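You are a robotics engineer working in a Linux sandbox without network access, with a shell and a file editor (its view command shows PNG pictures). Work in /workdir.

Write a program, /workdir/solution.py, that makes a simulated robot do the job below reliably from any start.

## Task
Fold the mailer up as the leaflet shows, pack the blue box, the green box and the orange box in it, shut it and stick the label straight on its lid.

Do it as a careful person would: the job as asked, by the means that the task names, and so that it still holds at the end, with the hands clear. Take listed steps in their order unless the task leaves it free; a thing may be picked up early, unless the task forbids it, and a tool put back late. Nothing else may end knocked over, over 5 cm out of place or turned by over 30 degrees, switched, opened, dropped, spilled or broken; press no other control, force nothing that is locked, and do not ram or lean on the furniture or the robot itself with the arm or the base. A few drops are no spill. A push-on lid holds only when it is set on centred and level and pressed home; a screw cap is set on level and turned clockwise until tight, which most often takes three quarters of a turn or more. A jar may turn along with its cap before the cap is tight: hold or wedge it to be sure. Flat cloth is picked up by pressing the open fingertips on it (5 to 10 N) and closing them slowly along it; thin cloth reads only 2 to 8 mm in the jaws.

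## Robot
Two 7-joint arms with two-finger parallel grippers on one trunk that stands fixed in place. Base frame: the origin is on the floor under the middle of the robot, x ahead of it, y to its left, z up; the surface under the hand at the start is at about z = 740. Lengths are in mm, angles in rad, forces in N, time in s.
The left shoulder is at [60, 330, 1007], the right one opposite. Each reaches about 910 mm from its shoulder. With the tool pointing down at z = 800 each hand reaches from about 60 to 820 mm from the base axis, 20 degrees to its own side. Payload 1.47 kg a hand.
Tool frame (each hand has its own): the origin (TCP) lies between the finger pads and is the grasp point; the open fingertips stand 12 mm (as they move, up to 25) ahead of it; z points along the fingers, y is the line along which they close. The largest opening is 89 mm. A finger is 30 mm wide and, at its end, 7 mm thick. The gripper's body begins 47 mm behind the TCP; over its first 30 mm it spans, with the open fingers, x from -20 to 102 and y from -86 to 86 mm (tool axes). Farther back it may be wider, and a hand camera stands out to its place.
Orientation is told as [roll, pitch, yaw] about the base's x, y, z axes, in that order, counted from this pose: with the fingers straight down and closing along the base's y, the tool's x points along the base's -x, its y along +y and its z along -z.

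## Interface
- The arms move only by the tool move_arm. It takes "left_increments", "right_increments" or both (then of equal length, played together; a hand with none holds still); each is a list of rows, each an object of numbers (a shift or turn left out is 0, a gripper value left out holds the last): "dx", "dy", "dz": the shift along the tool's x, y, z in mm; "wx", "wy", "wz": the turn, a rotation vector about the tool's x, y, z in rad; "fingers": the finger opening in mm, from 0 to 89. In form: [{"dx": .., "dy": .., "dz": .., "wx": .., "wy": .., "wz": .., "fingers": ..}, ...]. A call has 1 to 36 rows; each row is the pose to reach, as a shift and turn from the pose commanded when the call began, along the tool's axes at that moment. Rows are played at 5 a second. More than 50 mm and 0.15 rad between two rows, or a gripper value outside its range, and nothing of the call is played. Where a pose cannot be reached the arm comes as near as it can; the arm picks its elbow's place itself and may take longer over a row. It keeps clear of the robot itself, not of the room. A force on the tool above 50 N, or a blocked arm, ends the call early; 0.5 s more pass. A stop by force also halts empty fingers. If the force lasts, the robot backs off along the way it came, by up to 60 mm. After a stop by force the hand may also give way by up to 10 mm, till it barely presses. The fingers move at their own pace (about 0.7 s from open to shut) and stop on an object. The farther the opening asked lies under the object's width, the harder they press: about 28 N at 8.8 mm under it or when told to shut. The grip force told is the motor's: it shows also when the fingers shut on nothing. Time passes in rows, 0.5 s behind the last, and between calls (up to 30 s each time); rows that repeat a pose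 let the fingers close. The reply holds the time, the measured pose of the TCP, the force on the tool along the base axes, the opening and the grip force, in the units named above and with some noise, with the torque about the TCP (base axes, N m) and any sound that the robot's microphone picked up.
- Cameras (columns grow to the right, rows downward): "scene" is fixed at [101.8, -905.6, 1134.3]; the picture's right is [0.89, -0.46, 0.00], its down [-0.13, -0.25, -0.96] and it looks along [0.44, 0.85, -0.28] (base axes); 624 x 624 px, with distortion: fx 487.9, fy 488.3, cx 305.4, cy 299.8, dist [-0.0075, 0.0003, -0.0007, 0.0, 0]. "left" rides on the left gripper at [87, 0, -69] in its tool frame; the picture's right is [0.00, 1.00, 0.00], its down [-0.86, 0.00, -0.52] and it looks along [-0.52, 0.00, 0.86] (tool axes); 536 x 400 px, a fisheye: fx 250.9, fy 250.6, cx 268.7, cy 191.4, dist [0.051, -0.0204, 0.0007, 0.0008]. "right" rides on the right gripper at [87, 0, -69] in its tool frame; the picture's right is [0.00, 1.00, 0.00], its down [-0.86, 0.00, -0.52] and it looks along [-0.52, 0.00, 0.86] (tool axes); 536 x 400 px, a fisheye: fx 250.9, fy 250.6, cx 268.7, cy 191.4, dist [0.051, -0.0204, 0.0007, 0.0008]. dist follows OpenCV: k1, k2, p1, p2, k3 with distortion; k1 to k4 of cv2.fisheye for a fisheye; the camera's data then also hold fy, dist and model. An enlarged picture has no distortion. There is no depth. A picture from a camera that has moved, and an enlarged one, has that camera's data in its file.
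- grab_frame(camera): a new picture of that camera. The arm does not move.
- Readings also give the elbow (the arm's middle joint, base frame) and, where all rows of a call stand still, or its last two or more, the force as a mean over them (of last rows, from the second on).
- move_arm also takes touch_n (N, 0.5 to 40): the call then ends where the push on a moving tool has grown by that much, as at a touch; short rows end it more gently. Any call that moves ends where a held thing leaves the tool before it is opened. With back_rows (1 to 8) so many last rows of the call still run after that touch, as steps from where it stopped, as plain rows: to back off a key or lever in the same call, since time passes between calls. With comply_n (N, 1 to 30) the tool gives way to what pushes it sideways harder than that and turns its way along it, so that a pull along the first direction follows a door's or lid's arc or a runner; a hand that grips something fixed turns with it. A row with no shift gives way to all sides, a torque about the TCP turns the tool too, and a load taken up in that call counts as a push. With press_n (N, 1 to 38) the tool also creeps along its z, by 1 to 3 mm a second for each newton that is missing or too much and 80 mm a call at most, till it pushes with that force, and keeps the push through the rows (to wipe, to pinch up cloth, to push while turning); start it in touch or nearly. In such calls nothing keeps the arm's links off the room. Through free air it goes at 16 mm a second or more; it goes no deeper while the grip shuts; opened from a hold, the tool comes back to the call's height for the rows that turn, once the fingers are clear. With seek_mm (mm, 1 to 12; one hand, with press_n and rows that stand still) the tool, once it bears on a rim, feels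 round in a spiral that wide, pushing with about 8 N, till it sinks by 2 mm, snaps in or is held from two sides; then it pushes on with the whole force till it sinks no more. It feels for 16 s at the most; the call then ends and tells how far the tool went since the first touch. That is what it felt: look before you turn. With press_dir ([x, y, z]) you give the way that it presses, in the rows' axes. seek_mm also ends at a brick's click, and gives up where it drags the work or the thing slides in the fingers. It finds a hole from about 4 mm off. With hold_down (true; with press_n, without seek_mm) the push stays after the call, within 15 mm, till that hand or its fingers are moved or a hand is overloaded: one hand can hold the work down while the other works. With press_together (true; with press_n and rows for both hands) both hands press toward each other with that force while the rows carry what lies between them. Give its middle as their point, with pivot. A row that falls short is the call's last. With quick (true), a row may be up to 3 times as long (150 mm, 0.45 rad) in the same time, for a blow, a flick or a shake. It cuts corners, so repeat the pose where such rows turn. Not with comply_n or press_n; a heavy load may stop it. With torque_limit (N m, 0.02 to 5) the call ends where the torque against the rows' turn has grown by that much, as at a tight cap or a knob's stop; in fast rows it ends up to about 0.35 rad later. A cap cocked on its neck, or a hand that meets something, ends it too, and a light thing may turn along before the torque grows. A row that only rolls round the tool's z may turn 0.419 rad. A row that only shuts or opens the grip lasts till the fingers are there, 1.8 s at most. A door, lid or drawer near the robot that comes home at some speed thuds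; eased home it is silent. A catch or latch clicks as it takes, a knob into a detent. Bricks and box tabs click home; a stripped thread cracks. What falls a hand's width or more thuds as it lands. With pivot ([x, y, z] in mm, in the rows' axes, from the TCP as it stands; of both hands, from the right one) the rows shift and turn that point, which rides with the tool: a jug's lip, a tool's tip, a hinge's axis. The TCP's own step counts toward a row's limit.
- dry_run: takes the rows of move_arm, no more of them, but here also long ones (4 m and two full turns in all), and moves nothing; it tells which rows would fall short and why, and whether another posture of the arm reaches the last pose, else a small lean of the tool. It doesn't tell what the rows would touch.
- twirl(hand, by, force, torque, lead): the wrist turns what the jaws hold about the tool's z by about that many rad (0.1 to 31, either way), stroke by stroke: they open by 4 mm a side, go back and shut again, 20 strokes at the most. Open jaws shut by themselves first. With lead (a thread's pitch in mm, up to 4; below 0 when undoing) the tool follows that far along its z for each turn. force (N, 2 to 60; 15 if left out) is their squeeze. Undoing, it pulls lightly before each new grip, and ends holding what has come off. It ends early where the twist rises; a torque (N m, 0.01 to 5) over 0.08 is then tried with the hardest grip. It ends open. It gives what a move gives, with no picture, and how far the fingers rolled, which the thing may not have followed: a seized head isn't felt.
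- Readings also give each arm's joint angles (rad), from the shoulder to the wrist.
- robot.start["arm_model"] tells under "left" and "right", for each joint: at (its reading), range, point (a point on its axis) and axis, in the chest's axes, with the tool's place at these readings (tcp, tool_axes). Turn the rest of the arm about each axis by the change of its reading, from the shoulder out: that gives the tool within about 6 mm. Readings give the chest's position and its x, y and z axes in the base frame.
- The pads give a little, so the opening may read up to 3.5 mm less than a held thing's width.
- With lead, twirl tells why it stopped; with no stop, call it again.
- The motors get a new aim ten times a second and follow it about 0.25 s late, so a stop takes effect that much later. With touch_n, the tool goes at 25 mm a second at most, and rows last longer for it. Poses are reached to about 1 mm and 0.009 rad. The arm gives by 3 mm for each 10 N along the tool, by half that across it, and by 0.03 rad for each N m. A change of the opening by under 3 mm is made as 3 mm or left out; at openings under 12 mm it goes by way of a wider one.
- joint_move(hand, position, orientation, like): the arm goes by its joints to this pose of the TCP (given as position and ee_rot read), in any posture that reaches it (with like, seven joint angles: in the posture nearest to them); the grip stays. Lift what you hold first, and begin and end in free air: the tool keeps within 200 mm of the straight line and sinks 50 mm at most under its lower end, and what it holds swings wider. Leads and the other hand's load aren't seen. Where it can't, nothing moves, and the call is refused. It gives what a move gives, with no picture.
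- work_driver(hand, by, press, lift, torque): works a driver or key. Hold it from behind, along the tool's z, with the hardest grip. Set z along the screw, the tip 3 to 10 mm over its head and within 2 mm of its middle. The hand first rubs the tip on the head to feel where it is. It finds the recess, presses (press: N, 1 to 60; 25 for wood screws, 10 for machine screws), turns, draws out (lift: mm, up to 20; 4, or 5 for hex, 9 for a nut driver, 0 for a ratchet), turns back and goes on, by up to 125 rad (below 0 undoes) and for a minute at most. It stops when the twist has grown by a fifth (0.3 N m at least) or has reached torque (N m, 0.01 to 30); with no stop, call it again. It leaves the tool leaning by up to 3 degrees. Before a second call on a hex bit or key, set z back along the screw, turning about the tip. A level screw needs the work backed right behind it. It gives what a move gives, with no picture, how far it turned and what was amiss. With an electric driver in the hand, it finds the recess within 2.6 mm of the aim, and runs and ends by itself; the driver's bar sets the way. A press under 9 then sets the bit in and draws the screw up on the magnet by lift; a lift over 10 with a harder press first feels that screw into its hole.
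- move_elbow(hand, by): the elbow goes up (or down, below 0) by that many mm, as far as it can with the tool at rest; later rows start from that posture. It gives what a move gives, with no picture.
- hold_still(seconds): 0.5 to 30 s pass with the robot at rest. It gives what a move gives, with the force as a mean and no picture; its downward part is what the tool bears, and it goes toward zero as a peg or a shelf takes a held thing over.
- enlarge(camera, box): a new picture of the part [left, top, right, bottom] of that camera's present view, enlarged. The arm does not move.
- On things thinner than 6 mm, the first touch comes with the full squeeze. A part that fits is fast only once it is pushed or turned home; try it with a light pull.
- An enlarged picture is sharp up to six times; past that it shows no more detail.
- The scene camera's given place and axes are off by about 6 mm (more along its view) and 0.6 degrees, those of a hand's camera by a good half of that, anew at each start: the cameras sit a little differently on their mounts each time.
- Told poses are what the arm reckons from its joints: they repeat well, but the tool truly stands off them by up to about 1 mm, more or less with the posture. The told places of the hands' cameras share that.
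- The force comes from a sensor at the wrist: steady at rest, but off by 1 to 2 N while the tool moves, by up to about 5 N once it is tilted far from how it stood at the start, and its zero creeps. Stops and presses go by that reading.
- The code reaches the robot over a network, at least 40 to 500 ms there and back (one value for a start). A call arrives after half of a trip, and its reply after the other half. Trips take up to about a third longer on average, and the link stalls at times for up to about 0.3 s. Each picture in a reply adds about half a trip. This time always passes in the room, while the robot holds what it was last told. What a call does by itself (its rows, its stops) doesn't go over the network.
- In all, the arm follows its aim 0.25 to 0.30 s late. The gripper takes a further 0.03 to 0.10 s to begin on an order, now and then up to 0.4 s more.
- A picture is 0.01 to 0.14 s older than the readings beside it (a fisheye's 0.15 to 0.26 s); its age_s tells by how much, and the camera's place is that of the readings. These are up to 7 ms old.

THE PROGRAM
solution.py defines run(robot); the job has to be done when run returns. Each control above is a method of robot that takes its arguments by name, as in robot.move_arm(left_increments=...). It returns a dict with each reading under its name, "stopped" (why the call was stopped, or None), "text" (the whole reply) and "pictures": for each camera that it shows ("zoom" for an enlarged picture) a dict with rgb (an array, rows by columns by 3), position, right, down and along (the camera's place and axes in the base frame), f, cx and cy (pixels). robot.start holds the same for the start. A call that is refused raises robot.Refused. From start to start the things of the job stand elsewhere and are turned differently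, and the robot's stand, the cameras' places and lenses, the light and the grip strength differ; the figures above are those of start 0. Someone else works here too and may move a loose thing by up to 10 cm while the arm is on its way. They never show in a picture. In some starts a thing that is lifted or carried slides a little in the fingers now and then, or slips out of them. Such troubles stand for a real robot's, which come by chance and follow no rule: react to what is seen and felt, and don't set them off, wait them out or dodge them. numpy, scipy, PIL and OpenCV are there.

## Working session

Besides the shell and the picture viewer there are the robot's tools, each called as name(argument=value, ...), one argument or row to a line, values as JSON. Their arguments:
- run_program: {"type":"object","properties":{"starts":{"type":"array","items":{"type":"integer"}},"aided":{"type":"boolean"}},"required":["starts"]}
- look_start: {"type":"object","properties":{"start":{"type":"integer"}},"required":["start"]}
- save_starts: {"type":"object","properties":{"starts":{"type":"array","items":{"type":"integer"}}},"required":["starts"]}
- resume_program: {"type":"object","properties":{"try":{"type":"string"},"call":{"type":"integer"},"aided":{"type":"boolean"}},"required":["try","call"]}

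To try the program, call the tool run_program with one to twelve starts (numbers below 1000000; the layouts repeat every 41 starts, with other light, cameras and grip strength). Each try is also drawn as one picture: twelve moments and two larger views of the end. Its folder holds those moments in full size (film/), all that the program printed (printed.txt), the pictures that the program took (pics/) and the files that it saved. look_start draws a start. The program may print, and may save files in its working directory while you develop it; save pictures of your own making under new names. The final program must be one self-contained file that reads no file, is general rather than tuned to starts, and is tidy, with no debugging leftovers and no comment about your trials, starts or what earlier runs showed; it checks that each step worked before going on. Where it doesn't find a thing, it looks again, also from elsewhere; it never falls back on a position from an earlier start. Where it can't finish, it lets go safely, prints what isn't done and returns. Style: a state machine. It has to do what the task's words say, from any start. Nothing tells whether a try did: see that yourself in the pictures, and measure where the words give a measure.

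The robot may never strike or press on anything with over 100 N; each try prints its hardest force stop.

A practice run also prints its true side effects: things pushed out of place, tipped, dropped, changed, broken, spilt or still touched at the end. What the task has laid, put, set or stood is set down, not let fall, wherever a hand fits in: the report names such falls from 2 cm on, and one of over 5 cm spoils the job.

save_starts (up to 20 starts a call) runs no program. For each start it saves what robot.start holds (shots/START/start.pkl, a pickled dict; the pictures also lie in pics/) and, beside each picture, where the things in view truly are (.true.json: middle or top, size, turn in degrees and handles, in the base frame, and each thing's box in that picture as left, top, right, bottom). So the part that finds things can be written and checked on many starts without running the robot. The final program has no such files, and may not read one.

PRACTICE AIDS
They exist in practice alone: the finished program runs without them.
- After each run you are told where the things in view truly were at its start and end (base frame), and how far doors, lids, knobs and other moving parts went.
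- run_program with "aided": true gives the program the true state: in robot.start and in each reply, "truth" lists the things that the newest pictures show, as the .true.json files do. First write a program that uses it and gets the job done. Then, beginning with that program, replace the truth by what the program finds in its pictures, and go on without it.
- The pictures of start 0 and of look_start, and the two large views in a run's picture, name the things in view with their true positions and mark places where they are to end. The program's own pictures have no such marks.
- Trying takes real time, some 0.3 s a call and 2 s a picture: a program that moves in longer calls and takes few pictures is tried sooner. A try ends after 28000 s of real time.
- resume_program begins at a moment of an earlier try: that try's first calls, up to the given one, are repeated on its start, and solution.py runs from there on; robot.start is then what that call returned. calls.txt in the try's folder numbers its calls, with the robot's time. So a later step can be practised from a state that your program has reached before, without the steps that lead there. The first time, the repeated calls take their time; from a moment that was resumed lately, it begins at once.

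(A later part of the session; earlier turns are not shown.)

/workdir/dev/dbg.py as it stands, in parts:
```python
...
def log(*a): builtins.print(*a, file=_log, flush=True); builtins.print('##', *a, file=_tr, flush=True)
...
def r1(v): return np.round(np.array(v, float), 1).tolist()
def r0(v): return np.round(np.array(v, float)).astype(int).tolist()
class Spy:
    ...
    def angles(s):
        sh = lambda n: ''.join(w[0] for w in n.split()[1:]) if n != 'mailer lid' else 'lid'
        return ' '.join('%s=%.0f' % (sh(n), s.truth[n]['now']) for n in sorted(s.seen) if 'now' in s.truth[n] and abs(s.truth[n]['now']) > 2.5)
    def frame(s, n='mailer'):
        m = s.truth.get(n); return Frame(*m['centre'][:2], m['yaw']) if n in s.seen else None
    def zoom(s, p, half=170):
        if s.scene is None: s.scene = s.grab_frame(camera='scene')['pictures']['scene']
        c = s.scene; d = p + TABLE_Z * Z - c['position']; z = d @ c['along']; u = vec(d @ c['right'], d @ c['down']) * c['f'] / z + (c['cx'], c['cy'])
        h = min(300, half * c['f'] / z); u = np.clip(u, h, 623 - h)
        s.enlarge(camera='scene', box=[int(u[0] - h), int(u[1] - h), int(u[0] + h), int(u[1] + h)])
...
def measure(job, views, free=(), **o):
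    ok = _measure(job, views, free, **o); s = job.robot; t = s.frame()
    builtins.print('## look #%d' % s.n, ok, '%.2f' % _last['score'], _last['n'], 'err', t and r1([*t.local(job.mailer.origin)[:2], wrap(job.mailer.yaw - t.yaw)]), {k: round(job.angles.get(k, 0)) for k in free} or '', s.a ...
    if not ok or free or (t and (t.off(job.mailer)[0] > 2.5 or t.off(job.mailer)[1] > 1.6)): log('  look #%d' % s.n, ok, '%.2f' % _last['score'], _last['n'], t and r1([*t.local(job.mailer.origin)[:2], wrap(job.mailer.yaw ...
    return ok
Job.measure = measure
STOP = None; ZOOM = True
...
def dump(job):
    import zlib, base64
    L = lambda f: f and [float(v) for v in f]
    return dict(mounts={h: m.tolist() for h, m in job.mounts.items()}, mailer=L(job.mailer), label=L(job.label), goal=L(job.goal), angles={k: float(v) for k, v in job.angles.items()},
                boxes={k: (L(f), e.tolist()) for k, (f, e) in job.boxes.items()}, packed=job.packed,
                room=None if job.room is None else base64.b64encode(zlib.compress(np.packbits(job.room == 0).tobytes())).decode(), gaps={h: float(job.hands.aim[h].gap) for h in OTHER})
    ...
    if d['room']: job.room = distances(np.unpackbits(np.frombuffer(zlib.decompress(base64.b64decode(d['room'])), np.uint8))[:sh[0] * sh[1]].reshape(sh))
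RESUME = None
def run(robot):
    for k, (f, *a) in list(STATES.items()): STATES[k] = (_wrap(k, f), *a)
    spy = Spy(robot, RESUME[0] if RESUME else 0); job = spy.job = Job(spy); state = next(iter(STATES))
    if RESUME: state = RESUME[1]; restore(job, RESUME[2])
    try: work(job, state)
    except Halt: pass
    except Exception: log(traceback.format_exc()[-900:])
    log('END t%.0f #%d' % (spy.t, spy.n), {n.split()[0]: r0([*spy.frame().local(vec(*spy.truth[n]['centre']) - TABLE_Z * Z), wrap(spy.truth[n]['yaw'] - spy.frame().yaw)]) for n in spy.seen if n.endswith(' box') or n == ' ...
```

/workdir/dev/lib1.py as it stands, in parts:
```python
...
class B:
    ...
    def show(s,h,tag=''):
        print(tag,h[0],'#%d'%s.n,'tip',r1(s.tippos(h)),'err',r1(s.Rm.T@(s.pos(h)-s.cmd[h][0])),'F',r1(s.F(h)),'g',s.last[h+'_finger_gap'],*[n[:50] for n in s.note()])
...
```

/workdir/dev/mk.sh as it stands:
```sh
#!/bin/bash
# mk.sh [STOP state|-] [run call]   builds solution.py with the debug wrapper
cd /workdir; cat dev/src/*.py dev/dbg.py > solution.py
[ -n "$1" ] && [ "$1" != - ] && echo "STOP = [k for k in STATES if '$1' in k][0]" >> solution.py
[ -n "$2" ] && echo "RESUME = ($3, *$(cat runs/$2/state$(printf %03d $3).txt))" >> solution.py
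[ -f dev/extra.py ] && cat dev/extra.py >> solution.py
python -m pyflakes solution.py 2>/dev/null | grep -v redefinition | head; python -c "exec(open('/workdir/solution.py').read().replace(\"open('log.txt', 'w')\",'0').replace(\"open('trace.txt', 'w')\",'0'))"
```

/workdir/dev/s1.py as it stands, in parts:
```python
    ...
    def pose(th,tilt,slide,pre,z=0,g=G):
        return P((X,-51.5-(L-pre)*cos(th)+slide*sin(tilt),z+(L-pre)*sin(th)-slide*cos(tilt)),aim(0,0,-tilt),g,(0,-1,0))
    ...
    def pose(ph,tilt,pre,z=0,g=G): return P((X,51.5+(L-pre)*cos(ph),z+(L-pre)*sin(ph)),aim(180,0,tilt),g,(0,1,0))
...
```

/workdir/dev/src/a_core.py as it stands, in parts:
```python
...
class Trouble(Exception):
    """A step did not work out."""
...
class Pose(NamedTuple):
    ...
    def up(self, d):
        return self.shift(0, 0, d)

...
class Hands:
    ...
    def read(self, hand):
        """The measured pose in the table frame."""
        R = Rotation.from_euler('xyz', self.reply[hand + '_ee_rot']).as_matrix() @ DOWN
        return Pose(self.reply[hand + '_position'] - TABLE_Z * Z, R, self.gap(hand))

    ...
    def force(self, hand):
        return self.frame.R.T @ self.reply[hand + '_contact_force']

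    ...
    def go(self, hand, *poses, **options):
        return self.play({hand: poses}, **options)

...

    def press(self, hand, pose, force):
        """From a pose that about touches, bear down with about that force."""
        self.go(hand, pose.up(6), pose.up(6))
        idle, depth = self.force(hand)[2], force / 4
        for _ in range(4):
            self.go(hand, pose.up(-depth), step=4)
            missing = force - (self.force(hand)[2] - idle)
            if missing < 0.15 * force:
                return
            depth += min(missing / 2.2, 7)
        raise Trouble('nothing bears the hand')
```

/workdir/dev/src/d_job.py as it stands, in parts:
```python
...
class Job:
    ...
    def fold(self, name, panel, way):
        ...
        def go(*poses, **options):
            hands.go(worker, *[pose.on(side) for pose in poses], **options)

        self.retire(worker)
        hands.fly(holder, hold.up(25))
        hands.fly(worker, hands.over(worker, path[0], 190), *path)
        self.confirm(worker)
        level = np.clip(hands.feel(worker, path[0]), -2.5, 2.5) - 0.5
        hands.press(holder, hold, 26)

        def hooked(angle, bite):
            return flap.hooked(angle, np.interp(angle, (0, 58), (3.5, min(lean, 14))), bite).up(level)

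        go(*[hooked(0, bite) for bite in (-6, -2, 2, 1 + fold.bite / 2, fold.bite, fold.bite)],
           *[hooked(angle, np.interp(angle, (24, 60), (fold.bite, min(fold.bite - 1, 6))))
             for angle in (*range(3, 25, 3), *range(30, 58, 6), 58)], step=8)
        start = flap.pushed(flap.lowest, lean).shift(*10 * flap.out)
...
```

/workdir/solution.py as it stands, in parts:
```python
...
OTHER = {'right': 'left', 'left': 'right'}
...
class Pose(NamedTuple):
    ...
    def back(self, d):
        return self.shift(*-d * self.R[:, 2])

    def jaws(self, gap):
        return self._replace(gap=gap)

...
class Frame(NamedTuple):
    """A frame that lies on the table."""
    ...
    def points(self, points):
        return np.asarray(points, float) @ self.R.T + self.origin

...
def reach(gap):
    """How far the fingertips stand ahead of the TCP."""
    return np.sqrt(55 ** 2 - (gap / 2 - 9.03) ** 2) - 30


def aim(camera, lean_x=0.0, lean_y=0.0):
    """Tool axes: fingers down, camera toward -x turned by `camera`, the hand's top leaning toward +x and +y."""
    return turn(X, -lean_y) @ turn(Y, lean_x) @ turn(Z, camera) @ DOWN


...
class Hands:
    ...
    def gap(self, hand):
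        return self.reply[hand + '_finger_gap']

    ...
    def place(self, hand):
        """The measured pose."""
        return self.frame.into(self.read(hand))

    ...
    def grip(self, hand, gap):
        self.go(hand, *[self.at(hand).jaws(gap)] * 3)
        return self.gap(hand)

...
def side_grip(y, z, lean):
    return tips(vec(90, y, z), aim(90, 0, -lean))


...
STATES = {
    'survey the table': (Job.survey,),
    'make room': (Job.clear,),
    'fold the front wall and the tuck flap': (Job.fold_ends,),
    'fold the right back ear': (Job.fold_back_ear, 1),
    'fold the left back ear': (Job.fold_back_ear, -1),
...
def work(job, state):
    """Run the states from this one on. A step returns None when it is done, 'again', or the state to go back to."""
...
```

```bash
cd /workdir; sed -n 1,40p runs/060_start4/trace.txt | cut -c1-170; grep -B4 -A2 "passed its limit" runs/060_start4/trace.txt | head -12 | cut -c1-170; grep -n "def table" -A12 dev/lib0.py; grep -n "front" dev/e1[0-3].py dev/s3.py dev/s4.py | head -20 | cut -c1-250
```

```text
#72 t131 m look:1057 l* p[686.0, 309.9, 319.5] F[0, 0, 0] g48.6/0 r p[341.0, -449.7, 340.3] F[0, 0, 0] g88.9/0
#73 t138 j look:1057 l* p[436.5, 175.5, 319.8] F[-1, 0, 0] g48.6/0 r p[341.0, -449.7, 340.3] F[0, 0, 0] g88.9/0
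#74 t139 m look:1057 l* p[436.1, 174.6, 305.8] F[0, 0, 0] g88.9/0 r p[341.0, -449.7, 340.3] F[0, 0, 0] g88.9/0
#75 t140 m view:1051 l* p[436.2, 174.7, 306.0] F[0, 0, 0] g88.9/0 r p[341.0, -449.7, 340.3] F[0, 0, 0] g88.9/0
## look #76 True 0.93 298 err [0.1, -0.6, -0.2]  
#77 t144 m fold:1278 l* p[-109.9, -12.2, 320.0] F[0, -1, 0] g88.9/0 r p[506.7, -148.6, 340.3] F[0, 0, 0] g88.9/0
#78 t149 m fold:1278 l* p[-40.5, 30.3, 49.8] F[0, -1, 1] g0.0/23 r p[506.6, -148.7, 340.3] F[0, 0, 0] g88.9/0
#79 t152 j fold:1279 l p[-40.4, 29.7, 49.8] F[0, 0, 1] g0.0/22 r* p[39.5, -95.0, 320.7] F[0, 0, 0] g88.9/0
#80 t154 m fold:1279 l p[-40.3, 29.7, 49.8] F[0, -1, 1] g0.0/22 r* p[41.4, -93.6, 189.3] F[0, 0, 0] g69.9/0
#81 t155 m view:1051 l p[-40.3, 29.7, 49.8] F[0, -1, 1] g0.0/22 r* p[41.3, -93.8, 189.4] F[0, 0, 0] g69.9/0
## look #82 True 0.78 227 err [-0.5, -1.6, -0.2]  
#83 t157 m fold:1281 l p[-39.8, 30.5, 49.8] F[0, 0, 1] g0.0/23 r* p[39.8, -94.8, 24.8] F[0, 0, 0] g69.9/0
#84 t158 m fold:1281 l p[-39.7, 30.6, 49.8] F[1, -1, 1] g0.0/22 r* p[39.7, -94.4, 20.8] F[0, 0, 0] g69.9/0 stopped in row 5 (right hand): the force on the tool changed by
#85 t159 m fold:1282 l* p[-40.5, 29.2, 30.5] F[0, 0, 1] g0.0/23 r p[39.7, -94.5, 20.8] F[0, 0, 0] g69.9/0
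#86 t161 m fold:1282 l* p[-40.6, 30.2, 25.3] F[-3, -7, 16] g0.0/22 r p[39.6, -94.7, 20.8] F[0, 0, 0] g69.9/0
#87 t162 m fold:1282 l* p[-40.7, 30.3, 25.0] F[-5, -12, 28] g0.0/23 r p[39.6, -94.9, 21.0] F[0, 0, 0] g69.9/0
#88 t166 m fold:1287 l p[-40.7, 32.4, 24.9] F[-4, -6, 25] g0.0/22 r* p[39.8, -57.4, 81.0] F[0, 0, 0] g69.9/0
#89 t169 m fold:1291 l p[-40.5, 32.5, 24.9] F[-4, -6, 25] g0.0/22 r* p[40.6, -142.5, 26.0] F[0, 0, 0] g0.0/23
#90 t176 m fold:1292 l p[-40.4, 32.7, 24.9] F[-3, -5, 25] g0.0/22 r* p[39.9, -22.2, 56.4] F[0, 0, 1] g0.0/23
#91 t182 m fold:1292 l p[-40.3, 32.8, 24.9] F[-3, -5, 25] g0.0/22 r* p[39.9, -22.2, 56.4] F[0, 0, 1] g0.0/23
#92 t184 m fold:1294 l p[-40.2, 32.9, 24.9] F[-3, -5, 24] g0.0/23 r* p[39.8, -91.5, 130.3] F[0, 1, 1] g0.0/23
#93 t185 m fold:1296 l p[-40.2, 32.9, 24.9] F[-3, -5, 25] g0.0/23 r* p[39.7, -93.9, 190.3] F[0, 1, 0] g69.9/0
#94 t186 m view:1051 l p[-40.2, 32.9, 24.9] F[-3, -5, 24] g0.0/22 r* p[39.9, -94.1, 190.7] F[0, 0, 0] g69.9/0
#96 t188 m fold:1298 l* p[-40.5, 29.2, 125.1] F[0, -1, 1] g0.0/23 r p[39.9, -93.6, 190.5] F[0, 0, 0] g69.9/0
## wall and the tuck flap #71-98 t188 F30  [459, 65, -85]
## PRINT Trying to fold the front wall and the tuck flap: the front flap still lies flat.
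#99 t189 m release:1144 l p[-40.3, 29.6, 124.9] F[0, 0, 1] g0.0/23 r* p[39.9, -93.6, 190.5] F[0, 0, 0] g88.9/0
#100 t190 m release:1145 l p[-40.4, 29.6, 124.9] F[0, 0, 1] g0.0/23 r* p[40.6, -95.4, 230.8] F[0, 0, 1] g88.9/0
#101 t191 m let_go:1156 l p[-40.3, 29.6, 124.8] F[0, 0, 1] g0.0/22 r* p[40.5, -96.4, 320.1] F[0, 1, 0] g88.9/0
#102 t193 m release:1144 l* p[-40.2, 29.6, 124.9] F[0, 0, 1] g20.1/0 r p[40.6, -96.4, 319.8] F[0, 0, 0] g88.9/0
#103 t194 m release:1145 l* p[-57.5, 29.9, 161.1] F[0, 0, 1] g20.1/0 r p[40.8, -96.3, 319.8] F[0, 0, 0] g88.9/0
#104 t195 m let_go:1156 l* p[-57.8, 29.6, 320.0] F[0, 0, 1] g20.1/0 r p[40.6, -96.3, 319.8] F[0, 0, 0] g88.9/0
#105 t199 j retire:1126 l p[-57.4, 30.0, 319.9] F[0, -1, 1] g20.1/0 r* p[507.1, -148.2, 339.8] F[0, 0, 0] g88.9/0
#106 t200 m retire:1126 l p[-57.4, 30.0, 319.8] F[0, -1, 1] g20.1/0 r* p[508.1, -148.0, 340.3] F[0, 0, 0] g88.9/0
#107 t204 m look:1057 l* p[-109.9, -11.2, 305.3] F[0, -1, 0] g88.9/0 r p[508.1, -148.1, 340.4] F[0, 0, 0] g88.9/0
#108 t205 m view:1051 l* p[-109.8, -11.1, 305.5] F[0, -1, 0] g88.9/0 r p[508.1, -148.0, 340.4] F[0, 0, 0] g88.9/0
## look #109 True 0.92 295 err [-0.2, -0.2, -0.2]  
#110 t210 m fold:1278 l* p[-111.7, -13.4, 319.8] F[0, -1, 0] g88.9/0 r p[503.9, -161.2, 340.3] F[0, 0, 0] g88.9/0
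#111 t214 m fold:1278 l* p[-40.7, 29.8, 49.8] F[1, -1, 1] g0.0/23 r p[504.0, -161.3, 340.4] F[0, 0, 0] g88.9/0
#112 t218 j fold:1279 l p[-39.7, 29.7, 50.0] F[0, 0, 2] g0.0/22 r* p[39.9, -94.4, 320.0] F[0, 0, 0] g88.9/0
#149 t290 m fold:1281 l p[-39.6, 31.0, 50.1] F[1, 0, 1] g0.0/23 r* p[39.1, -94.5, 21.0] F[0, 0, 0] g69.9/0 stopped in row 5 (right hand): the force on the tool changed by
#150 t291 m fold:1282 l* p[-40.0, 29.6, 30.9] F[1, 0, 0] g0.0/23 r p[39.2, -94.5, 21.0] F[0, 0, 0] g69.9/0
#151 t292 m fold:1282 l* p[-40.4, 29.8, 25.4] F[-3, -7, 17] g0.0/22 r p[39.2, -94.8, 21.1] F[0, 0, 0] g69.9/0
#152 t293 m fold:1282 l* p[-40.5, 30.0, 25.1] F[-5, -10, 25] g0.0/22 r p[39.1, -94.9, 21.2] F[0, 0, 0] g69.9/0
#153 t295 m fold:1287 l p[-41.3, 31.5, 25.9] F[0, 0, 5] g0.4/1 r* p[41.0, -83.6, 20.1] F[0, 0, 3] g70.3/2 stopped in row 7 (left hand): the force on the tool passed its l
##   NOTE #153 move_arm fold:1287 ['stopped in row 7 (left hand): the force on the tool passed its limit at 50 N (the readings are from after the stop); the commanded pos
## wall and the tuck flap #136-154 t295 F27  [466, 65, -84]
## PRINT Trying to fold the front wall and the tuck flap: the arm was stopped: stopped in row 7 (left hand): the force on the tool passed its limit at 50 N (the readings 
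#155 t296 m release:1144 l p[-40.5, 31.5, 26.6] F[1, 0, 5] g0.0/0 r* p[41.0, -85.3, 19.2] F[0, 0, 0] g88.9/0
#156 t297 m release:1145 l p[-40.5, 31.5, 26.5] F[1, 0, 5] g0.0/0 r* p[40.9, -87.3, 59.4] F[0, 0, 0] g88.9/0
dev/e10.py:3:    backear(b,-1); unpress(b,'right'); away(b,1); away(b,-1); backear(b,1); frontwall(b,1)
dev/e10.py:4:    holdfront(b,1,False); b.by('right',(-40,-20,0),step=10); b.grab('scene'); b.frame(); b.go('right',up(fgrip(-1,90),-2))
dev/e10.py:5:    frontear(b,-1); away(b,-1); letfront(b,1); away(b,1); b.zoom((0,0,40),170); b.frame()
dev/e10.py:6:    holdfront(b,-1); frontear(b,1); away(b,1); letfront(b,-1); away(b,-1); b.zoom((0,0,40),170); b.frame()
dev/e13.py:3:    b.by('right',(0,-10,100)); unpress(b,'left'); away(b,-1); holdfront(b,1)
dev/e13.py:4:    frontear(b,-1); away(b,-1); letfront(b,1); away(b,1); b.zoom((0,0,40),170); b.frame()
dev/e13.py:5:    holdfront(b,-1); frontear(b,1); away(b,1); letfront(b,-1); away(b,-1); b.zoom((0,0,40),170); b.frame()
dev/s3.py:8:def frontwall(b,s,to=143):
dev/s3.py:13:def holdfront(b,s,jump=True):
dev/s3.py:16:    b.go(h,up(q,60),q); b.grip(h,0); b.go(h,up(fgrip(-s,86),-2)); b.show(h,'front')
dev/s3.py:17:def letfront(b,s): h=HAND[s]; b.go(h,fgrip(-s,83)); b.grip(h,30); b.go(h,back(b.at(h),50))
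dev/s3.py:18:def frontear(b,s,to=170,z=32):
```

```bash
cd /workdir && python - <<'EOF'
p='dev/src/a_core.py'; s=open(p).read()
old=s[s.index("    def press(self"):]
new='''    def press(self, hand, pose, push):
        """From a pose that about touches, bear on the work with about that force vector."""
        self.go(hand, pose.up(6), pose.up(6))
        idle, shift = self.force(hand), push / 3.5
        for _ in range(6):
            self.go(hand, pose.shift(*shift), step=4)
            missing = push + self.force(hand) - idle
            if np.linalg.norm(missing) < 3.5:
                return
            shift += missing / 3
        if abs(missing[2]) > 8:
            raise Trouble('nothing bears the hand')
'''
s=s.replace(old,new)
open(p,'w').write(s)
p='dev/src/d_job.py'; s=open(p).read()
s=s.replace("hands.press(holder, hold, 26)","hands.press(holder, hold, 4 * flap.out * (side, 1, 1) - 27 * Z)")
open(p,'w').write(s)
EOF
sed -n 1,30p dev/s3.py | cut -c1-260; dev/mk.sh - 059_start4 71
```

```text
def away(b,s,z=170): h=HAND[s]; q=b.at(h); b.go(h,(A(q[0][0],q[0][1],max(z,q[0][2])),q[1],q[2]),(A(230*s,q[0][1],max(z,q[0][2])),q[1],q[2]))
def backear(b,s,to=170):
    w,o=HAND[s],HAND[-s]; f=Flap((90*s,81),90-90*s,47.5,90)
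    b.jump(w,up(f.pad(0,3.5,-6),150),f.pad(0,3.5,-6),f.tipat(30,26),f.tipat(165,26))
    q=mir(P((-10,34,8),aim(90,-25,0),0),s); b.jump(o,up(q,150),q); press(b,o,q,26,(4*s,0,0))
    nick(b,w,f,6); b.zoom((60*s,81,20),120); push(b,w,f,to); b.zoom((60*s,81,20),120)
def fgrip(s,th,g=0,lean=15): return mir(fwall(th,-40,25,-lean,0,g),s)
def frontwall(b,s,to=143):
    w,o=HAND[s],HAND[-s]; f=Flap((40*s,-51.5),-90,71,90+90*s)
    b.by(w,(60*s,-60,60)); b.jump(w,up(f.pad(0,3.5,-6),150),f.pad(0,3.5,-6),f.tipat(20,20),f.tipat(143,20),fgrip(-s,90))
    q=b.at(o); b.go(o,*[shift(q,(0,-3*k,0)) for k in (1,2,3,3)],press_n=26,press_dir=(0,0,-1),hold_down=True); b.show(o,'hold')
    nick(b,w,f,10); b.zoom((0,0,40),170); push(b,w,f,to,20,85); b.zoom((0,0,40),170)
def holdfront(b,s,jump=True):
    h=HAND[s]; q=fgrip(-s,83,40)
    if jump: b.jump(h,up(q,130),q)
    b.go(h,up(q,60),q); b.grip(h,0); b.go(h,up(fgrip(-s,86),-2)); b.show(h,'front')
def letfront(b,s): h=HAND[s]; b.go(h,fgrip(-s,83)); b.grip(h,30); b.go(h,back(b.at(h),50))
def frontear(b,s,to=170,z=32):
    w=HAND[s]; R=aim(90); F=np.array([(x,y,0) for x in (-16,16) for y in (-6,6)]+[(x,y,0) for x in (-8.5,8.5) for y in (-11.5,11.5)])
    def orbit(al,r=34,off=1.5):
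        d=A(cos(al),sin(al),0); n=A(sin(al),-cos(al),0)
        return mir(P(A(90,-51.5,z)+r*d+n*(off-(F@R.T@n).min()),R,0),s)
    b.jump(w,up(orbit(0,off=20),150),orbit(0),orbit(90),orbit(165)); b.go(w,orbit(0,off=20))
    b.go(w,*[orbit(a) for a in (*range(0,to,10),*[to]*10)]); b.show(w,'ear'); b.zoom((60*s,-20,40),120)
    b.go(w,*[orbit(a,off=3) for a in range(to-15,60,-15)],up(orbit(70,off=5),70)); b.zoom((60*s,-20,40),120)
def backwall(b,s):
    w,o=HAND[s],HAND[-s]; f=Flap((30*s,222.1),90,64,90+90*s)
    def path(ph,g=0): return Flap((30*s,51.5+170.6*cos(ph)),90,64+170.6*sin(ph),90+90*s).held(90,25,g)
    b.jump(w,up(f.pad(0,3.5,-6),150),f.pad(0,3.5,-6),f.tipat(20,8),path(0),path(45),path(90))
    q=mir(P((-35,150,12),aim(0,-25,-20),0),s); q2=mir(P((-25,0,12),aim(0,-5,-20),0),s); b.jump(o,up(q,160),q,q2); press(b,o,q,26,(0,8,0))
```

resume_program(
  try="059_start4",
  call=71,
  aided=true,
)

```text
start 4: the program ran to its end; ended at 719 s after 306 calls; force stops 0; side effects: none; picture: runs/061_start4/film.png
truly, at the start (base frame, mm): mailer middle [456.0, 66.0, 741.0], turned -86.0 degrees; blue box middle [428.0, 402.0, 748.0], turned -52.0 degrees; mailer inside top [460.0, 66.0, 743.0], turned -86.0 degrees; green box middle [547.0, 429.0, 748.0], turned 31.0 degrees; orange box middle [612.0, 286.0, 748.0], turned -41.0 degrees; label middle [445.0, -289.0, 800.0], turned -123.0 degrees; mailer right outer wall middle [464.0, -63.0, 741.0], turned to -0.0 degrees (shut 90.0, open 0.0); mailer right wall top middle [467.0, -102.0, 741.0], turned to -0.0 degrees (shut 90.0, open 0.0); mailer right front ear middle [378.0, -53.0, 741.0], turned to -0.0 degrees (shut 90.0, open 0.0); mailer right back ear middle [549.0,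 -41.0, 741.0], turned to 0.0 degrees (shut 90.0, open 0.0); mailer right inner wall middle [470.0, -140.0, 741.0], turned to -0.0 degrees (shut 90.0, open 0.0); mailer front wall middle [369.0, 60.0, 741.0], turned to 0.0 degrees (shut 90.0, open 0.0); mailer back wall middle [542.0, 72.0, 741.0], turned to -0.0 degrees (shut 90.0, open 0.0); mailer right lid wing middle [634.0, -30.0, 741.0], turned to 0.0 degrees (shut 90.0, open 0.0); mailer lid middle [628.0, 77.0, 741.0], turned to -0.0 degrees (shut 90.0, open 0.0); mailer left front ear middle [363.0, 172.0, 741.0], turned to -0.0 degrees (shut 90.0, open 0.0)
truly, at the end (base frame, mm): mailer middle [453.0, 151.0, 768.0], turned -72.0 degrees; blue box middle [699.0, 310.0, 748.0], turned 180.0 degrees; mailer inside top [457.0, 152.0, 767.0], turned -72.0 degrees; green box middle [600.0, 390.0, 748.0], turned 180.0 degrees; orange box middle [598.0, 320.0, 748.0], turned 0.0 degrees; label middle [445.0, -289.0, 800.0], turned -123.0 degrees; mailer front wall middle [425.0, 141.0, 826.0], turned to 82.8 degrees (shut 90.0, open 0.0); mailer right front ear middle [472.0, 61.0, 816.0], turned to 88.4 degrees (shut 90.0, open 0.0); mailer right inner wall middle [521.0, 62.0, 831.0], turned to 63.9 degrees (shut 90.0, open 0.0); mailer right wall top middle [524.0, 28.0, 818.0], turned to 45.5 degrees (shut 90.0, open 0.0); mailer left front ear middle [416.0, 234.0, 817.0], turned to 88.6 degrees (shut 90.0, open 0.0); mailer right outer wall middle [502.0, 45.0, 791.0], turned to 50.5 degrees (shut 90.0, open 0.0); mailer left inner wall middle [391.0, 347.0, 769.0], turned to 0.9 degrees (shut 90.0, open 0.0); mailer right back ear middle [552.0, 88.0, 769.0], turned to 88.8 degrees (shut 90.0, open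 0.0); mailer left wall top middle [402.0, 311.0, 768.0], turned to 0.8 degrees (shut 90.0, open 0.0); mailer left outer wall middle [414.0, 274.0, 768.0], turned to -0.1 degrees (shut 90.0, open 0.0)
truly, parts that move: mailer right outer wall turns from 90 (shut) to 0 (open) degrees: -0 at the start, -0 to 90.4 on the way, 50.5 at the end; mailer right wall top turns from 90 (shut) to 0 (open) degrees: -0 at the start, -0 to 70.1 on the way, 45.5 at the end; mailer right front ear turns from 90 (shut) to 0 (open) degrees: -0 at the start, -7.1 to 161 on the way, 88.4 at the end; mailer right back ear turns from 90 (shut) to 0 (open) degrees: 0 at the start, 0 to 167.2 on the way, 88.8 at the end; mailer right inner wall turns from 90 (shut) to 0 (open) degrees: -0 at the start, -0 to 110.7 on the way, 63.9 at the end; mailer front wall turns from 90 (shut) to 0 (open) degrees: 0 at the start, 0 to 138.5 on the way, 82.8 at the end; mailer back wall turns from 90 (shut) to 0 (open) degrees: -0 at the start, -0.1 to 87.7 on the way, 38.5 at the end; mailer right lid wing turns from 90 (shut) to 0 (open) degrees: 0 at the start, 0 to 0.5 on the way, 0.4 at the end
Trying to raise the back wall and lock the right side: the right tab has not clicked home.
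Trying to raise the back wall and lock the right side: the fingers have missed the front wall.
Trying to raise the back wall and lock the right side: the fingers have missed the front wall.
Trying to raise the back wall and lock the right side: the fingers have missed the front wall.
Not done: raise the back wall and lock the right side, lock the left side, slide the tray out, pack the green box, pack the orange box, pack the blue box, fold in the tuck flap and the right wing, fold in the left wing, shut the lid, stick the label on.
```

```bash
cd /workdir; cat runs/061_start4/log.txt | cut -c1-200 | head -30; grep -E "raise_back|roll_side|grab_flap|## look" runs/061_start4/trace.txt | sed -n '/#23[0-9]/,$p' | head -50 | cut -c1-170; cat dev/mont.py; ls runs/061_start4/pics | grep zoom | grep png
```

```text
wall and the tuck flap #71-101 t190 F28 fw=82 [456, 66, -86]
  look #112 True 0.76 143 [-0.7, -2.5, -0.6]  
wall and the tuck flap #101-118 t218 F1 fw=82 [409, 136, -91]
wall and the tuck flap #118-146 t264 F26 fw=82 tf=58 [408, 134, -90]
old the right back ear #146-176 t325 F38 fw=82 rbe=94 [408, 133, -90]
fold the left back ear #176-206 t386 F28 fw=82 lbe=94 rbe=93 [408, 134, -90]
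ld the right front ear #206-229 t437 F8 fw=82 lbe=93 rbe=93 rfe=89 [408, 134, -90]
old the left front ear #229-252 t489 F6 fw=82 lbe=93 lfe=89 rbe=93 rfe=89 [410, 133, -90]
  look #281 True 0.77 210 [-0.8, 0.5, -0.1] {'back': 43, 'lid': -1, 'tuck': 13} bw=40 fw=91 lbe=93 lfe=89 rbe=93 rfe=89
nd lock the right side #252-313 t609 F29 fw=82 lbe=88 lfe=89 low=4 rbe=89 rfe=89 riw=89 row=88 rwt=62 [366, 121, -93]
PRINT Trying to raise the back wall and lock the right side: the right tab has not clicked home.
  look #324 False 0.45 66 [-4.9, 50.3, 7.9]  
  look #329 False 0.44 75 [-4.9, 50.3, 7.9]  
  look #334 True 0.45 94 [-3.1, 10.4, 2.7]  
  REFUSED #338 joint_move it found no way there; nothing moved
nd lock the right side #319-343 t665 F2 bw=39 fw=83 lbe=88 lfe=89 rbe=89 rfe=88 riw=64 row=51 rwt=46 [391, 136, -89]
PRINT Trying to raise the back wall and lock the right side: the fingers have missed the front wall.
  look #351 True 0.50 153 [-7.4, 15.2, -0.3]  
nd lock the right side #347-358 t689 F2 bw=39 fw=83 lbe=88 lfe=89 rbe=89 rfe=88 riw=64 row=51 rwt=46 [422, 141, -78]
PRINT Trying to raise the back wall and lock the right side: the fingers have missed the front wall.
  look #367 True 0.62 63 [-6.3, 9.6, 0.8]  
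nd lock the right side #362-373 t713 F2 bw=38 fw=83 lbe=88 lfe=89 rbe=89 rfe=88 riw=64 row=50 rwt=46 [453, 151, -72]
PRINT Trying to raise the back wall and lock the right side: the fingers have missed the front wall.
PRINT Not done: raise the back wall and lock the right side, lock the left side, slide the tray out, pack the green box, pack the orange box, pack the blue box, fold in the tuck flap and the right win
END t719 #377 {'blue': [-75, 283, 8, -108], 'green': [-182, 214, 8, -108], 'orange': [-116, 190, 8, 72], 'label': [416, -144, 60, -51]}
## look #236 True 0.89 241 err [-0.1, -0.5, 0.4]  fw=82 lbe=93 rbe=93 rfe=89
## look #260 True 0.88 256 err [-0.3, -0.2, -0.0]  fw=82 lbe=93 lfe=89 rbe=93 rfe=89
#269 t524 m grab_flap:1326 l* p[-28.0, 234.4, 211.7] F[1, 0, 0] g66.1/0 r p[45.5, -50.0, 70.9] F[2, 0, 5] g2.7/25
## look #271 True 0.77 212 err [1.4, 0.8, -0.1]  fw=91 lfe=89 rbe=93 rfe=89 tf=58
#272 t527 m grab_flap:1328 l* p[-29.7, 221.7, 65.3] F[1, 0, 0] g12.2/0 r p[43.6, -52.0, 70.8] F[1, 0, 5] g2.7/25
#274 t537 m raise_back:1384 l* p[-30.0, 87.3, 225.4] F[1, 0, 1] g2.7/25 r p[43.4, -51.5, 70.7] F[0, 0, 4] g2.7/25
#275 t544 m raise_back:1384 l* p[-29.8, 162.8, 194.0] F[1, -2, -1] g2.7/25 r p[43.3, -51.3, 70.7] F[1, 0, 5] g2.7/24
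#276 t546 m raise_back:1386 l* p[-29.8, 162.7, 194.0] F[1, 0, 0] g30.0/0 r p[43.4, -51.6, 70.6] F[-1, 1, 3] g2.7/25
#277 t546 m raise_back:1387 l* p[-29.7, 152.5, 238.5] F[1, -1, 0] g30.0/0 r p[43.4, -51.7, 70.6] F[0, 0, 4] g2.7/25
## look #281 True 0.77 210 err [-0.8, 0.5, -0.1] {'back': 43, 'lid': -1, 'tuck': 13} bw=40 fw=91 lbe=93 lfe=89 rbe=93 rfe=89
#287 t566 m raise_back:1391 l* p[-89.6, 18.1, 47.2] F[3, -1, 4] g2.7/25 r p[45.5, -50.9, 69.9] F[0, 1, 4] g3.0/25
#288 t566 m raise_back:1393 l p[-89.5, 18.0, 47.2] F[3, -1, 4] g2.7/24 r* p[45.2, -57.0, 70.5] F[-2, 2, 0] g3.0/25
#291 t570 m roll_side:1408 l p[-89.6, 18.0, 47.2] F[2, 0, 2] g2.7/25 r* p[57.2, -59.5, 320.6] F[0, 1, 0] g23.9/0
#292 t576 j roll_side:1408 l p[-89.9, 18.0, 47.2] F[2, 0, 4] g2.7/25 r* p[269.0, 12.3, 319.8] F[1, 0, 0] g23.9/0
#293 t578 m roll_side:1408 l p[-90.0, 18.0, 47.2] F[2, 0, 4] g2.7/25 r* p[267.7, 11.4, 47.4] F[1, 0, 0] g0.0/23
#294 t580 m roll_side:1410 l* p[-98.4, 18.2, 47.1] F[2, 1, 4] g2.7/24 r p[267.8, 11.5, 47.5] F[1, 0, 0] g0.0/23
#295 t581 m roll_side:1411 l p[-98.3, 18.1, 47.1] F[2, 0, 5] g2.7/25 r* p[242.1, 11.9, 46.3] F[1, 0, 0] g0.0/23
#296 t583 m roll_side:1412 l* p[-89.6, 17.7, 46.9] F[2, -2, 9] g2.7/25 r p[242.3, 11.7, 46.4] F[2, 0, -1] g0.0/23
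#297 t589 m roll_side:1413 l p[-89.4, 17.9, 46.8] F[2, -2, 9] g2.7/25 r* p[41.4, 0.4, 112.0] F[0, 1, 2] g0.0/23
#298 t594 m roll_side:1415 l p[-89.3, 18.0, 46.8] F[2, -2, 8] g2.7/25 r* p[89.9, 5.9, 51.3] F[1, 1, 8] g9.1/16
#300 t597 m roll_side:1420 l p[-89.3, 18.0, 46.8] F[2, -2, 8] g2.7/24 r* p[89.9, 5.7, 51.4] F[0, 1, 0] g13.7/0
#301 t598 m roll_side:1422 l p[-89.3, 18.1, 46.8] F[2, -2, 8] g2.7/25 r* p[89.5, 6.3, 46.7] F[1, 1, 3] g13.7/0
#302 t598 m roll_side:1422 l p[-89.3, 18.1, 46.8] F[2, -1, 8] g2.7/25 r* p[89.0, 6.2, 46.3] F[1, 1, 6] g13.7/0
#303 t599 m roll_side:1422 l p[-89.3, 18.1, 46.8] F[2, -1, 8] g2.7/25 r* p[88.9, 6.2, 45.7] F[2, 0, 11] g13.7/0
#304 t600 m roll_side:1422 l p[-89.3, 18.1, 46.8] F[2, -1, 8] g2.7/25 r* p[88.6, 6.1, 45.5] F[4, -1, 13] g13.7/0
#305 t601 m roll_side:1422 l p[-89.3, 18.1, 46.8] F[2, -1, 8] g2.7/25 r* p[88.1, 6.1, 45.2] F[6, -1, 18] g13.7/0
#306 t602 m roll_side:1422 l p[-89.3, 18.1, 46.8] F[2, -1, 8] g2.7/25 r* p[88.0, 6.1, 45.0] F[7, -2, 22] g13.7/0
#307 t602 m roll_side:1422 l p[-89.4, 18.1, 46.8] F[2, 0, 8] g2.7/25 r* p[87.8, 6.0, 44.8] F[9, -3, 27] g13.7/2
#308 t603 m roll_side:1425 l p[-89.4, 18.2, 46.8] F[2, -2, 8] g2.7/24 r* p[89.5, 5.2, 61.0] F[-1, 1, 0] g13.7/1
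## look #324 False 0.45 66 err [-4.9, 50.3, 7.9]  bw=38 fw=82 lbe=88 lfe=89 rfe=85 riw=64 rwt=46
## look #329 False 0.44 75 err [-4.9, 50.3, 7.9]  fw=82 lbe=88 lfe=89 rfe=85 riw=64 row=52 rwt=46
## look #334 True 0.45 94 err [-3.1, 10.4, 2.7]  bw=38 fw=82 lbe=88 lfe=89 rfe=85 riw=64
## look #351 True 0.50 153 err [-7.4, 15.2, -0.3]  bw=39 fw=83 lbe=88 lfe=89 rfe=88 riw=64 row=51
## look #367 True 0.62 63 err [-6.3, 9.6, 0.8]  bw=39 fw=83 lbe=88 lfe=89 rfe=88 riw=64
import sys,glob
from PIL import Image, ImageDraw
def mont(files,out,cols=3,w=520):
    ims=[Image.open(f).convert('RGB') for f in files]
    h=max(int(i.size[1]*w/i.size[0]) for i in ims)
    M=Image.new('RGB',(w*min(cols,len(ims)),h*((len(ims)+cols-1)//cols)))
    for k,(i,f) in enumerate(zip(ims,files)):
        i=i.resize((w,int(i.size[1]*w/i.size[0])),Image.LANCZOS); ImageDraw.Draw(i).text((3,3),f.split('/')[-1][:-4],fill=(255,0,0)); M.paste(i,((k%cols)*w,(k//cols)*h))
    M.save(out)
if __name__=='__main__':
    # mont.py run pattern cols w [from:to]
    run=sorted(glob.glob('/workdir/runs/*'),key=lambda s:int(s.split('/')[-1].split('_')[0]))[-1] if sys.argv[1]=='-' else glob.glob(f'/workdir/runs/{sys.argv[1]}*')[0]
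    fs=sorted(f for f in glob.glob(f'{run}/pics/*{sys.argv[2]}*.png') if '/000_' not in f)
    if len(sys.argv)>5: fs=eval(f'fs[{sys.argv[5]}]') if ':' in sys.argv[5] else [fs[int(i)] for i in sys.argv[5].split(',')]
    print(run,len(fs)); mont(fs,'/workdir/dev/m.png',int(sys.argv[3]),int(sys.argv[4]))
127_zoom.png
146_zoom.png
177_zoom.png
211_zoom.png
244_zoom.png
269_zoom.png
294_zoom.png
359_zoom.png
391_zoom.png
406_zoom.png
422_zoom.png
```

```bash
cd /workdir && python dev/mont.py 061 zoom 2 620 6,7 && cat dev/s4.py dev/s5.py | cut -c1-330; grep -v '^NOTE' runs/043_start4/log.txt | cut -c1-250 | tail -12
```

```text
/workdir/runs/061_start4 2
def tpath(s,ph,g=0): return Flap((30*s,51.5+170.6*cos(ph)),90,64+170.6*sin(ph),90+90*s).held(90,25,g)
def egrip(s,th,g=0,y=29,z=26,L=26): return about(mir(jaw(P((90,y,z),aim(90,0,-L),0),g),s),Rx(th-90),(0,51.5,1.5))
def roll2(b,s,Y=18,L=-26):
    w,o=HAND[s],HAND[-s]; q=b.at(o)
    roll=lambda a:mir(about(mir(q,s),Ry(-a),(-93.2,0,0)),s)
    def strip(t,r=134): n=A(sin(t),0,-cos(t)); return mir(P(A(93.2+r*cos(t),Y,1.5+r*sin(t))+np.interp(t,(10,55),(16,6))*n,aim(90,35,L*t/80),0),s)
    def top(t2): p,n=inner(t2,48); return mir(poke(p+A(0,np.interp(t2,(0,60),(Y,-8)),0),n,aim(90,np.interp(t2,(0,90),(35,0)),L)),s)
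    def two(x,z,xo=97): return mir(P((x,np.interp(z,(35,70),(Y+4,-4)),z),aim(90,0,L),xo-x,(-1,0,0)),s)
    t0=mir(P((255,Y,28),aim(90,35),0),s); b.jump(w,up(t0,150),t0,strip(50),strip(80),top(85),two(84,14)); b.go(w,t0)
    b.go(o,*[roll(a) for a in (3,6,9,11,11)])
    b.go(w,mir(P((229,Y,26),aim(90,35),0),s),step=8)
    b.go(o,*[roll(a) for a in (8,5,2,0)],up(q,-2)); b.show(o,'down')
    b.go(w,*[strip(t) for t in range(20,81,4)],*[top(t) for t in range(0,86,10)],top(85)); b.show(w,'t85'); b.zoom((70*s,0,60),150)
    p=mir(b.at(w),s); p=p[0]+p[1][:,2]*tip(0)
    b.go(w,*[two(p[0],p[2],p[0]+g) for g in (10,20,30,40,50,60,60)],*[two(p[0],z,p[0]+60) for z in (78,72,66)],*[two(x,z) for x,z in ((42,58),(45,50),(50,42))]); b.show(w,'in'); b.zoom((70*s,0,60),150)
    b.go(w,*[two(x,z) for x,z in ((55,36),(60,32),(65,30),(70,28))],*[two(x,28,96) for x in (75,80,84,85,85)]); b.show(w,'x85'); b.zoom((70*s,0,60),150)
    b.go(w,two(85,11,96),step=2,touch_n=14); b.show(w,'palm'); b.zoom((70*s,0,60),150)
    q=mir(jaw(P((90,Y+4,24),aim(90,0,L),0),0),s); b.go(w,jaw(q,12),q,q,q,up(q,-2)); b.show(w,'pinch'); b.zoom((70*s,0,60),150)
def wallgrip(s,g=0,z=24,Y=16): return mir(jaw(P((90,Y,z),aim(90,0,-26),0),g),s)
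def roll3(b,s,Y=12,L=-26):
    w,o=HAND[s],HAND[-s]; q=b.at(o)
    roll=lambda a:mir(about(mir(q,s),Ry(-a),(-93.2,0,0)),s)
    def strip(t,r=134): n=A(sin(t),0,-cos(t)); return mir(P(A(93.2+r*cos(t),Y,1.5+r*sin(t))+np.interp(t,(10,55),(16,6))*n,aim(90,35,L*t/80),0),s)
    def top(t2): p,n=inner(t2,48); return mir(poke(p+A(0,Y,0),n,aim(90,np.interp(t2,(0,90),(35,0)),L)),s)
    def two(x,z,xo=97): return mir(P((x,Y+4,z),aim(90,0,L),xo-x,(-1,0,0)),s)
    t0=mir(P((255,Y,28),aim(90,35),0),s); b.jump(w,up(t0,150),t0,strip(50),strip(80),top(85),two(84,14)); b.go(w,t0)
    b.go(o,*[roll(a) for a in (3,6,9,11,11)])
    b.go(w,mir(P((229,Y,26),aim(90,35),0),s),step=8)
    b.go(o,*[roll(a) for a in (8,5,2,0)],up(q,-2)); b.show(o,'down')
    b.go(w,*[strip(t) for t in range(20,81,4)],*[top(t) for t in range(0,86,10)],top(85)); b.show(w,'t85'); b.zoom((70*s,0,60),150)
    p=mir(b.at(w),s); p=p[0]+p[1][:,2]*tip(0)
    b.go(w,*[two(p[0],p[2],p[0]+g) for g in (10,20,30,40,50,60,60)],*[two(p[0],z,p[0]+60) for z in (78,72,66)],*[two(x,z) for x,z in ((42,58),(45,50),(50,42))],*[two(x,z) for x,z in ((55,36),(60,32),(65,30),(70,28))],*[two(x,28,96) for x in (75,80,84,85,85)],*[wallgrip(s,0,27)]*4); b.show(w,'pinch'); b.zoom((70*s,0,60),150)
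    b.grip(w,14); b.go(w,*[b.at(w)]*7,press_n=20,press_dir=(0,0,-1)); b.show(w,'palm'); b.zoom((70*s,0,60),150)
    sync(b,w,up(b.at(w),16))
def sync(b,h,q): b.go(h,q); b.cmd[h]=(b.pos(h),b.rot(h),q[2]); b.k[h]=0
 l #197 tip [-89.1, 28.7, 24.2] err [0.0, 0.0, 0.0] F [2.6, -1.3, 5.5] g 2.7
   @  #198 lbe=91 lfe=91 rbe=90 rfe=90 riw=110 row=90 rwt=70 ([400.0, 93.0, 741.0], -88.0, 0)
open r #199 tip [90.5, 14.8, 22.9] err [0.1, -0.2, 0.2] F [-0.3, 0.7, 1.3] g 14.4
 l #199 tip [-89.0, 28.7, 24.1] err [0.1, -0.1, -0.1] F [1.1, -1.7, 6.2] g 3.0
   @  #200 lbe=91 lfe=91 rbe=90 rfe=90 riw=105 row=90 rwt=74 ([400.0, 93.0, 741.0], -88.0, 0)
palm r #201 tip [88.3, 15.0, 20.4] err [0.0, 0.0, 0.0] F [3.8, -3.3, 19.7] g 14.4 heard: click
 l #201 tip [-89.0, 28.7, 24.0] err [0.1, -0.1, -0.2] F [1.4, -0.4, 4.8] g 3.0 heard: click
   @  #202 lbe=91 lfe=91 rbe=90 rfe=91 riw=94 row=90 rwt=85 ([400.0, 94.0, 741.0], -88.0, 0)
OFF #203 right [-1.1, -0.8, -9.0] [-0.5, -0.8, -0.3] [-0.075, -0.005, 0.97, 2.487, -0.787, 0.476, -1.607]
away r #203 tip [90.6, -23.8, 93.1] err [0.0, 0.0, 0.0] F [-0.1, 0.6, 0.6] g 14.4
 l #203 tip [-88.7, 28.6, 24.0] err [0.4, -0.2, -0.2] F [1.7, -1.2, 4.8] g 2.7
   @  #204 lbe=91 lfe=91 rfe=90 riw=95 row=90 rwt=84 ([399.0, 93.0, 742.0], -88.0, 0)
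```

View /workdir/dev/m.png

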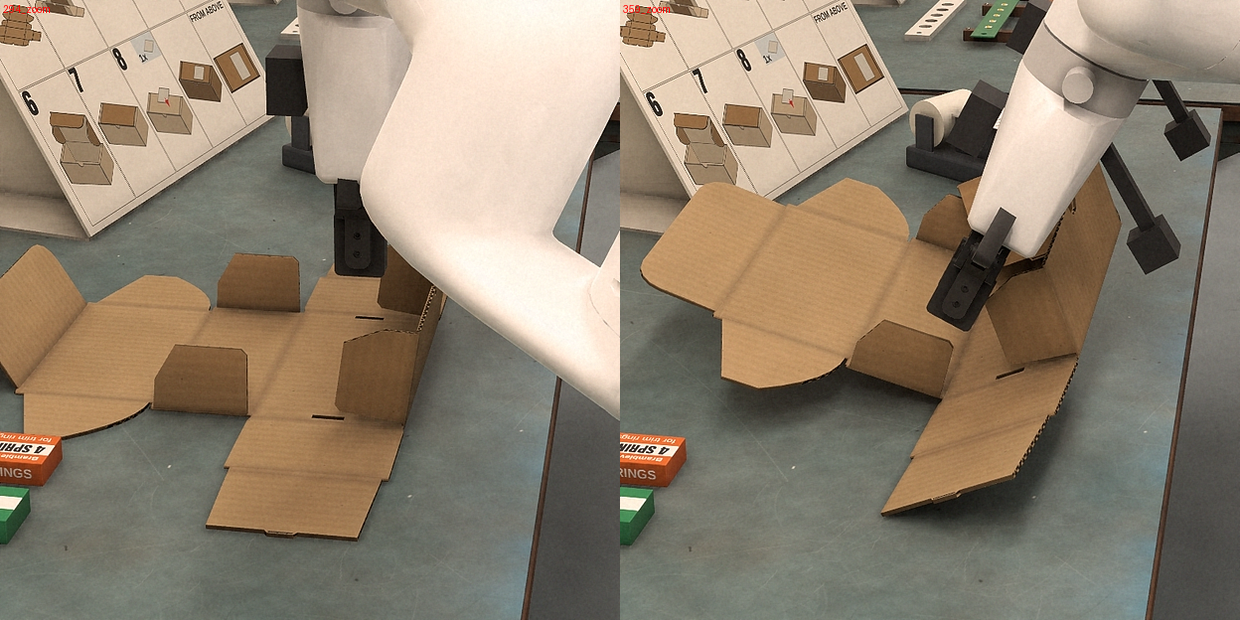

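```bash
cd /workdir && python - <<'EOF'
p='dev/dbg.py'; s=open(p).read()
s=s.replace("    return ok\nJob.measure","    open('state%03d.txt' % s.n, 'w').write(repr((None, dump(job))))\n    return ok\nJob.measure")
s=s.replace("RESUME = None\n","RESUME = None; EXPERIMENT = None\ndef show(job, tag, p=None, half=110):\n    s = job.robot; s.zoom(job.mailer.points((0, 0, 50) if p is None else p), half); log(tag, '#%d' % s.n, 'clicks', job.hands.clicks, s.angles(), r1(s.frame() or 0), *[(h[0], r1(job.hands.place(h).back(-reach(job.hands.gap(h))).p), r0(job.hands.force(h)), job.hands.gap(h)) for h in OTHER if job.hands.place(h).p[2] < 280])\n")
s=s.replace("    try: work(job, state)\n","    try:\n        if EXPERIMENT: job.hands.frame = job.mailer; state = EXPERIMENT(job)\n        work(job, state)\n")
open(p,'w').write(s)
EOF
cat > dev/mk.sh <<'EOF'
#!/bin/bash
# mk.sh [STOP state|-] [run call]   builds solution.py with the debug wrapper; state = last stateNNN.txt at or before call
cd /workdir; cat dev/src/*.py dev/dbg.py > solution.py
[ -n "$1" ] && [ "$1" != - ] && echo "STOP = [k for k in STATES if '$1' in k][0]" >> solution.py
if [ -n "$2" ]; then f=$(ls runs/$2/state*.txt | awk -v n=$3 '{k=$0; sub(/.*state/,"",k); if (k+0<=n) f=$0} END{print f}'); echo "RESUME = ($3, *$(cat $f))" >> solution.py; fi
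[ -f dev/extra.py ] && cat dev/extra.py >> solution.py
python -m pyflakes solution.py 2>/dev/null | grep -v redefinition | head; python -c "exec(open('/workdir/solution.py').read().replace(\"open('log.txt', 'w')\",'0').replace(\"open('trace.txt', 'w')\",'0'))"
EOF
cat > dev/extra.py <<'EOF'
def EXPERIMENT(job):
    H=job.hands; show(job,'start',(90,0,40)); t=job.robot.frame(); H.frame=job.mailer=Frame(*t.points((-0.8,0.5,0))[:2],t.yaw-0.1)
    H.aim['left']=H.aim['left'].jaws(0); H.aim['right']=H.aim['right'].jaws(14)
    H.go('right',side_grip(16,24,26).jaws(14)); show(job,'open',(90,0,40))
    H.go('right',side_grip(16,17,26).jaws(14),step=2); show(job,'press',(90,0,40))
    for k in range(3):
        H.grip('right',0); show(job,'shut',(90,0,40))
        H.grip('right',14); show(job,'open',(90,0,40))
        H.go('right',side_grip(16,15-2*k,26).jaws(14),step=2); show(job,'press',(90,0,40))
        if H.clicks: break
EOF
dev/mk.sh - 061_start4 300; sed -n '298,301p' runs/061_start4/calls.txt | cut -c1-150
```

```text
298 594.0 s move_arm
299 595.1 s move_arm
300 596.9 s move_arm
301 597.7 s move_arm
```

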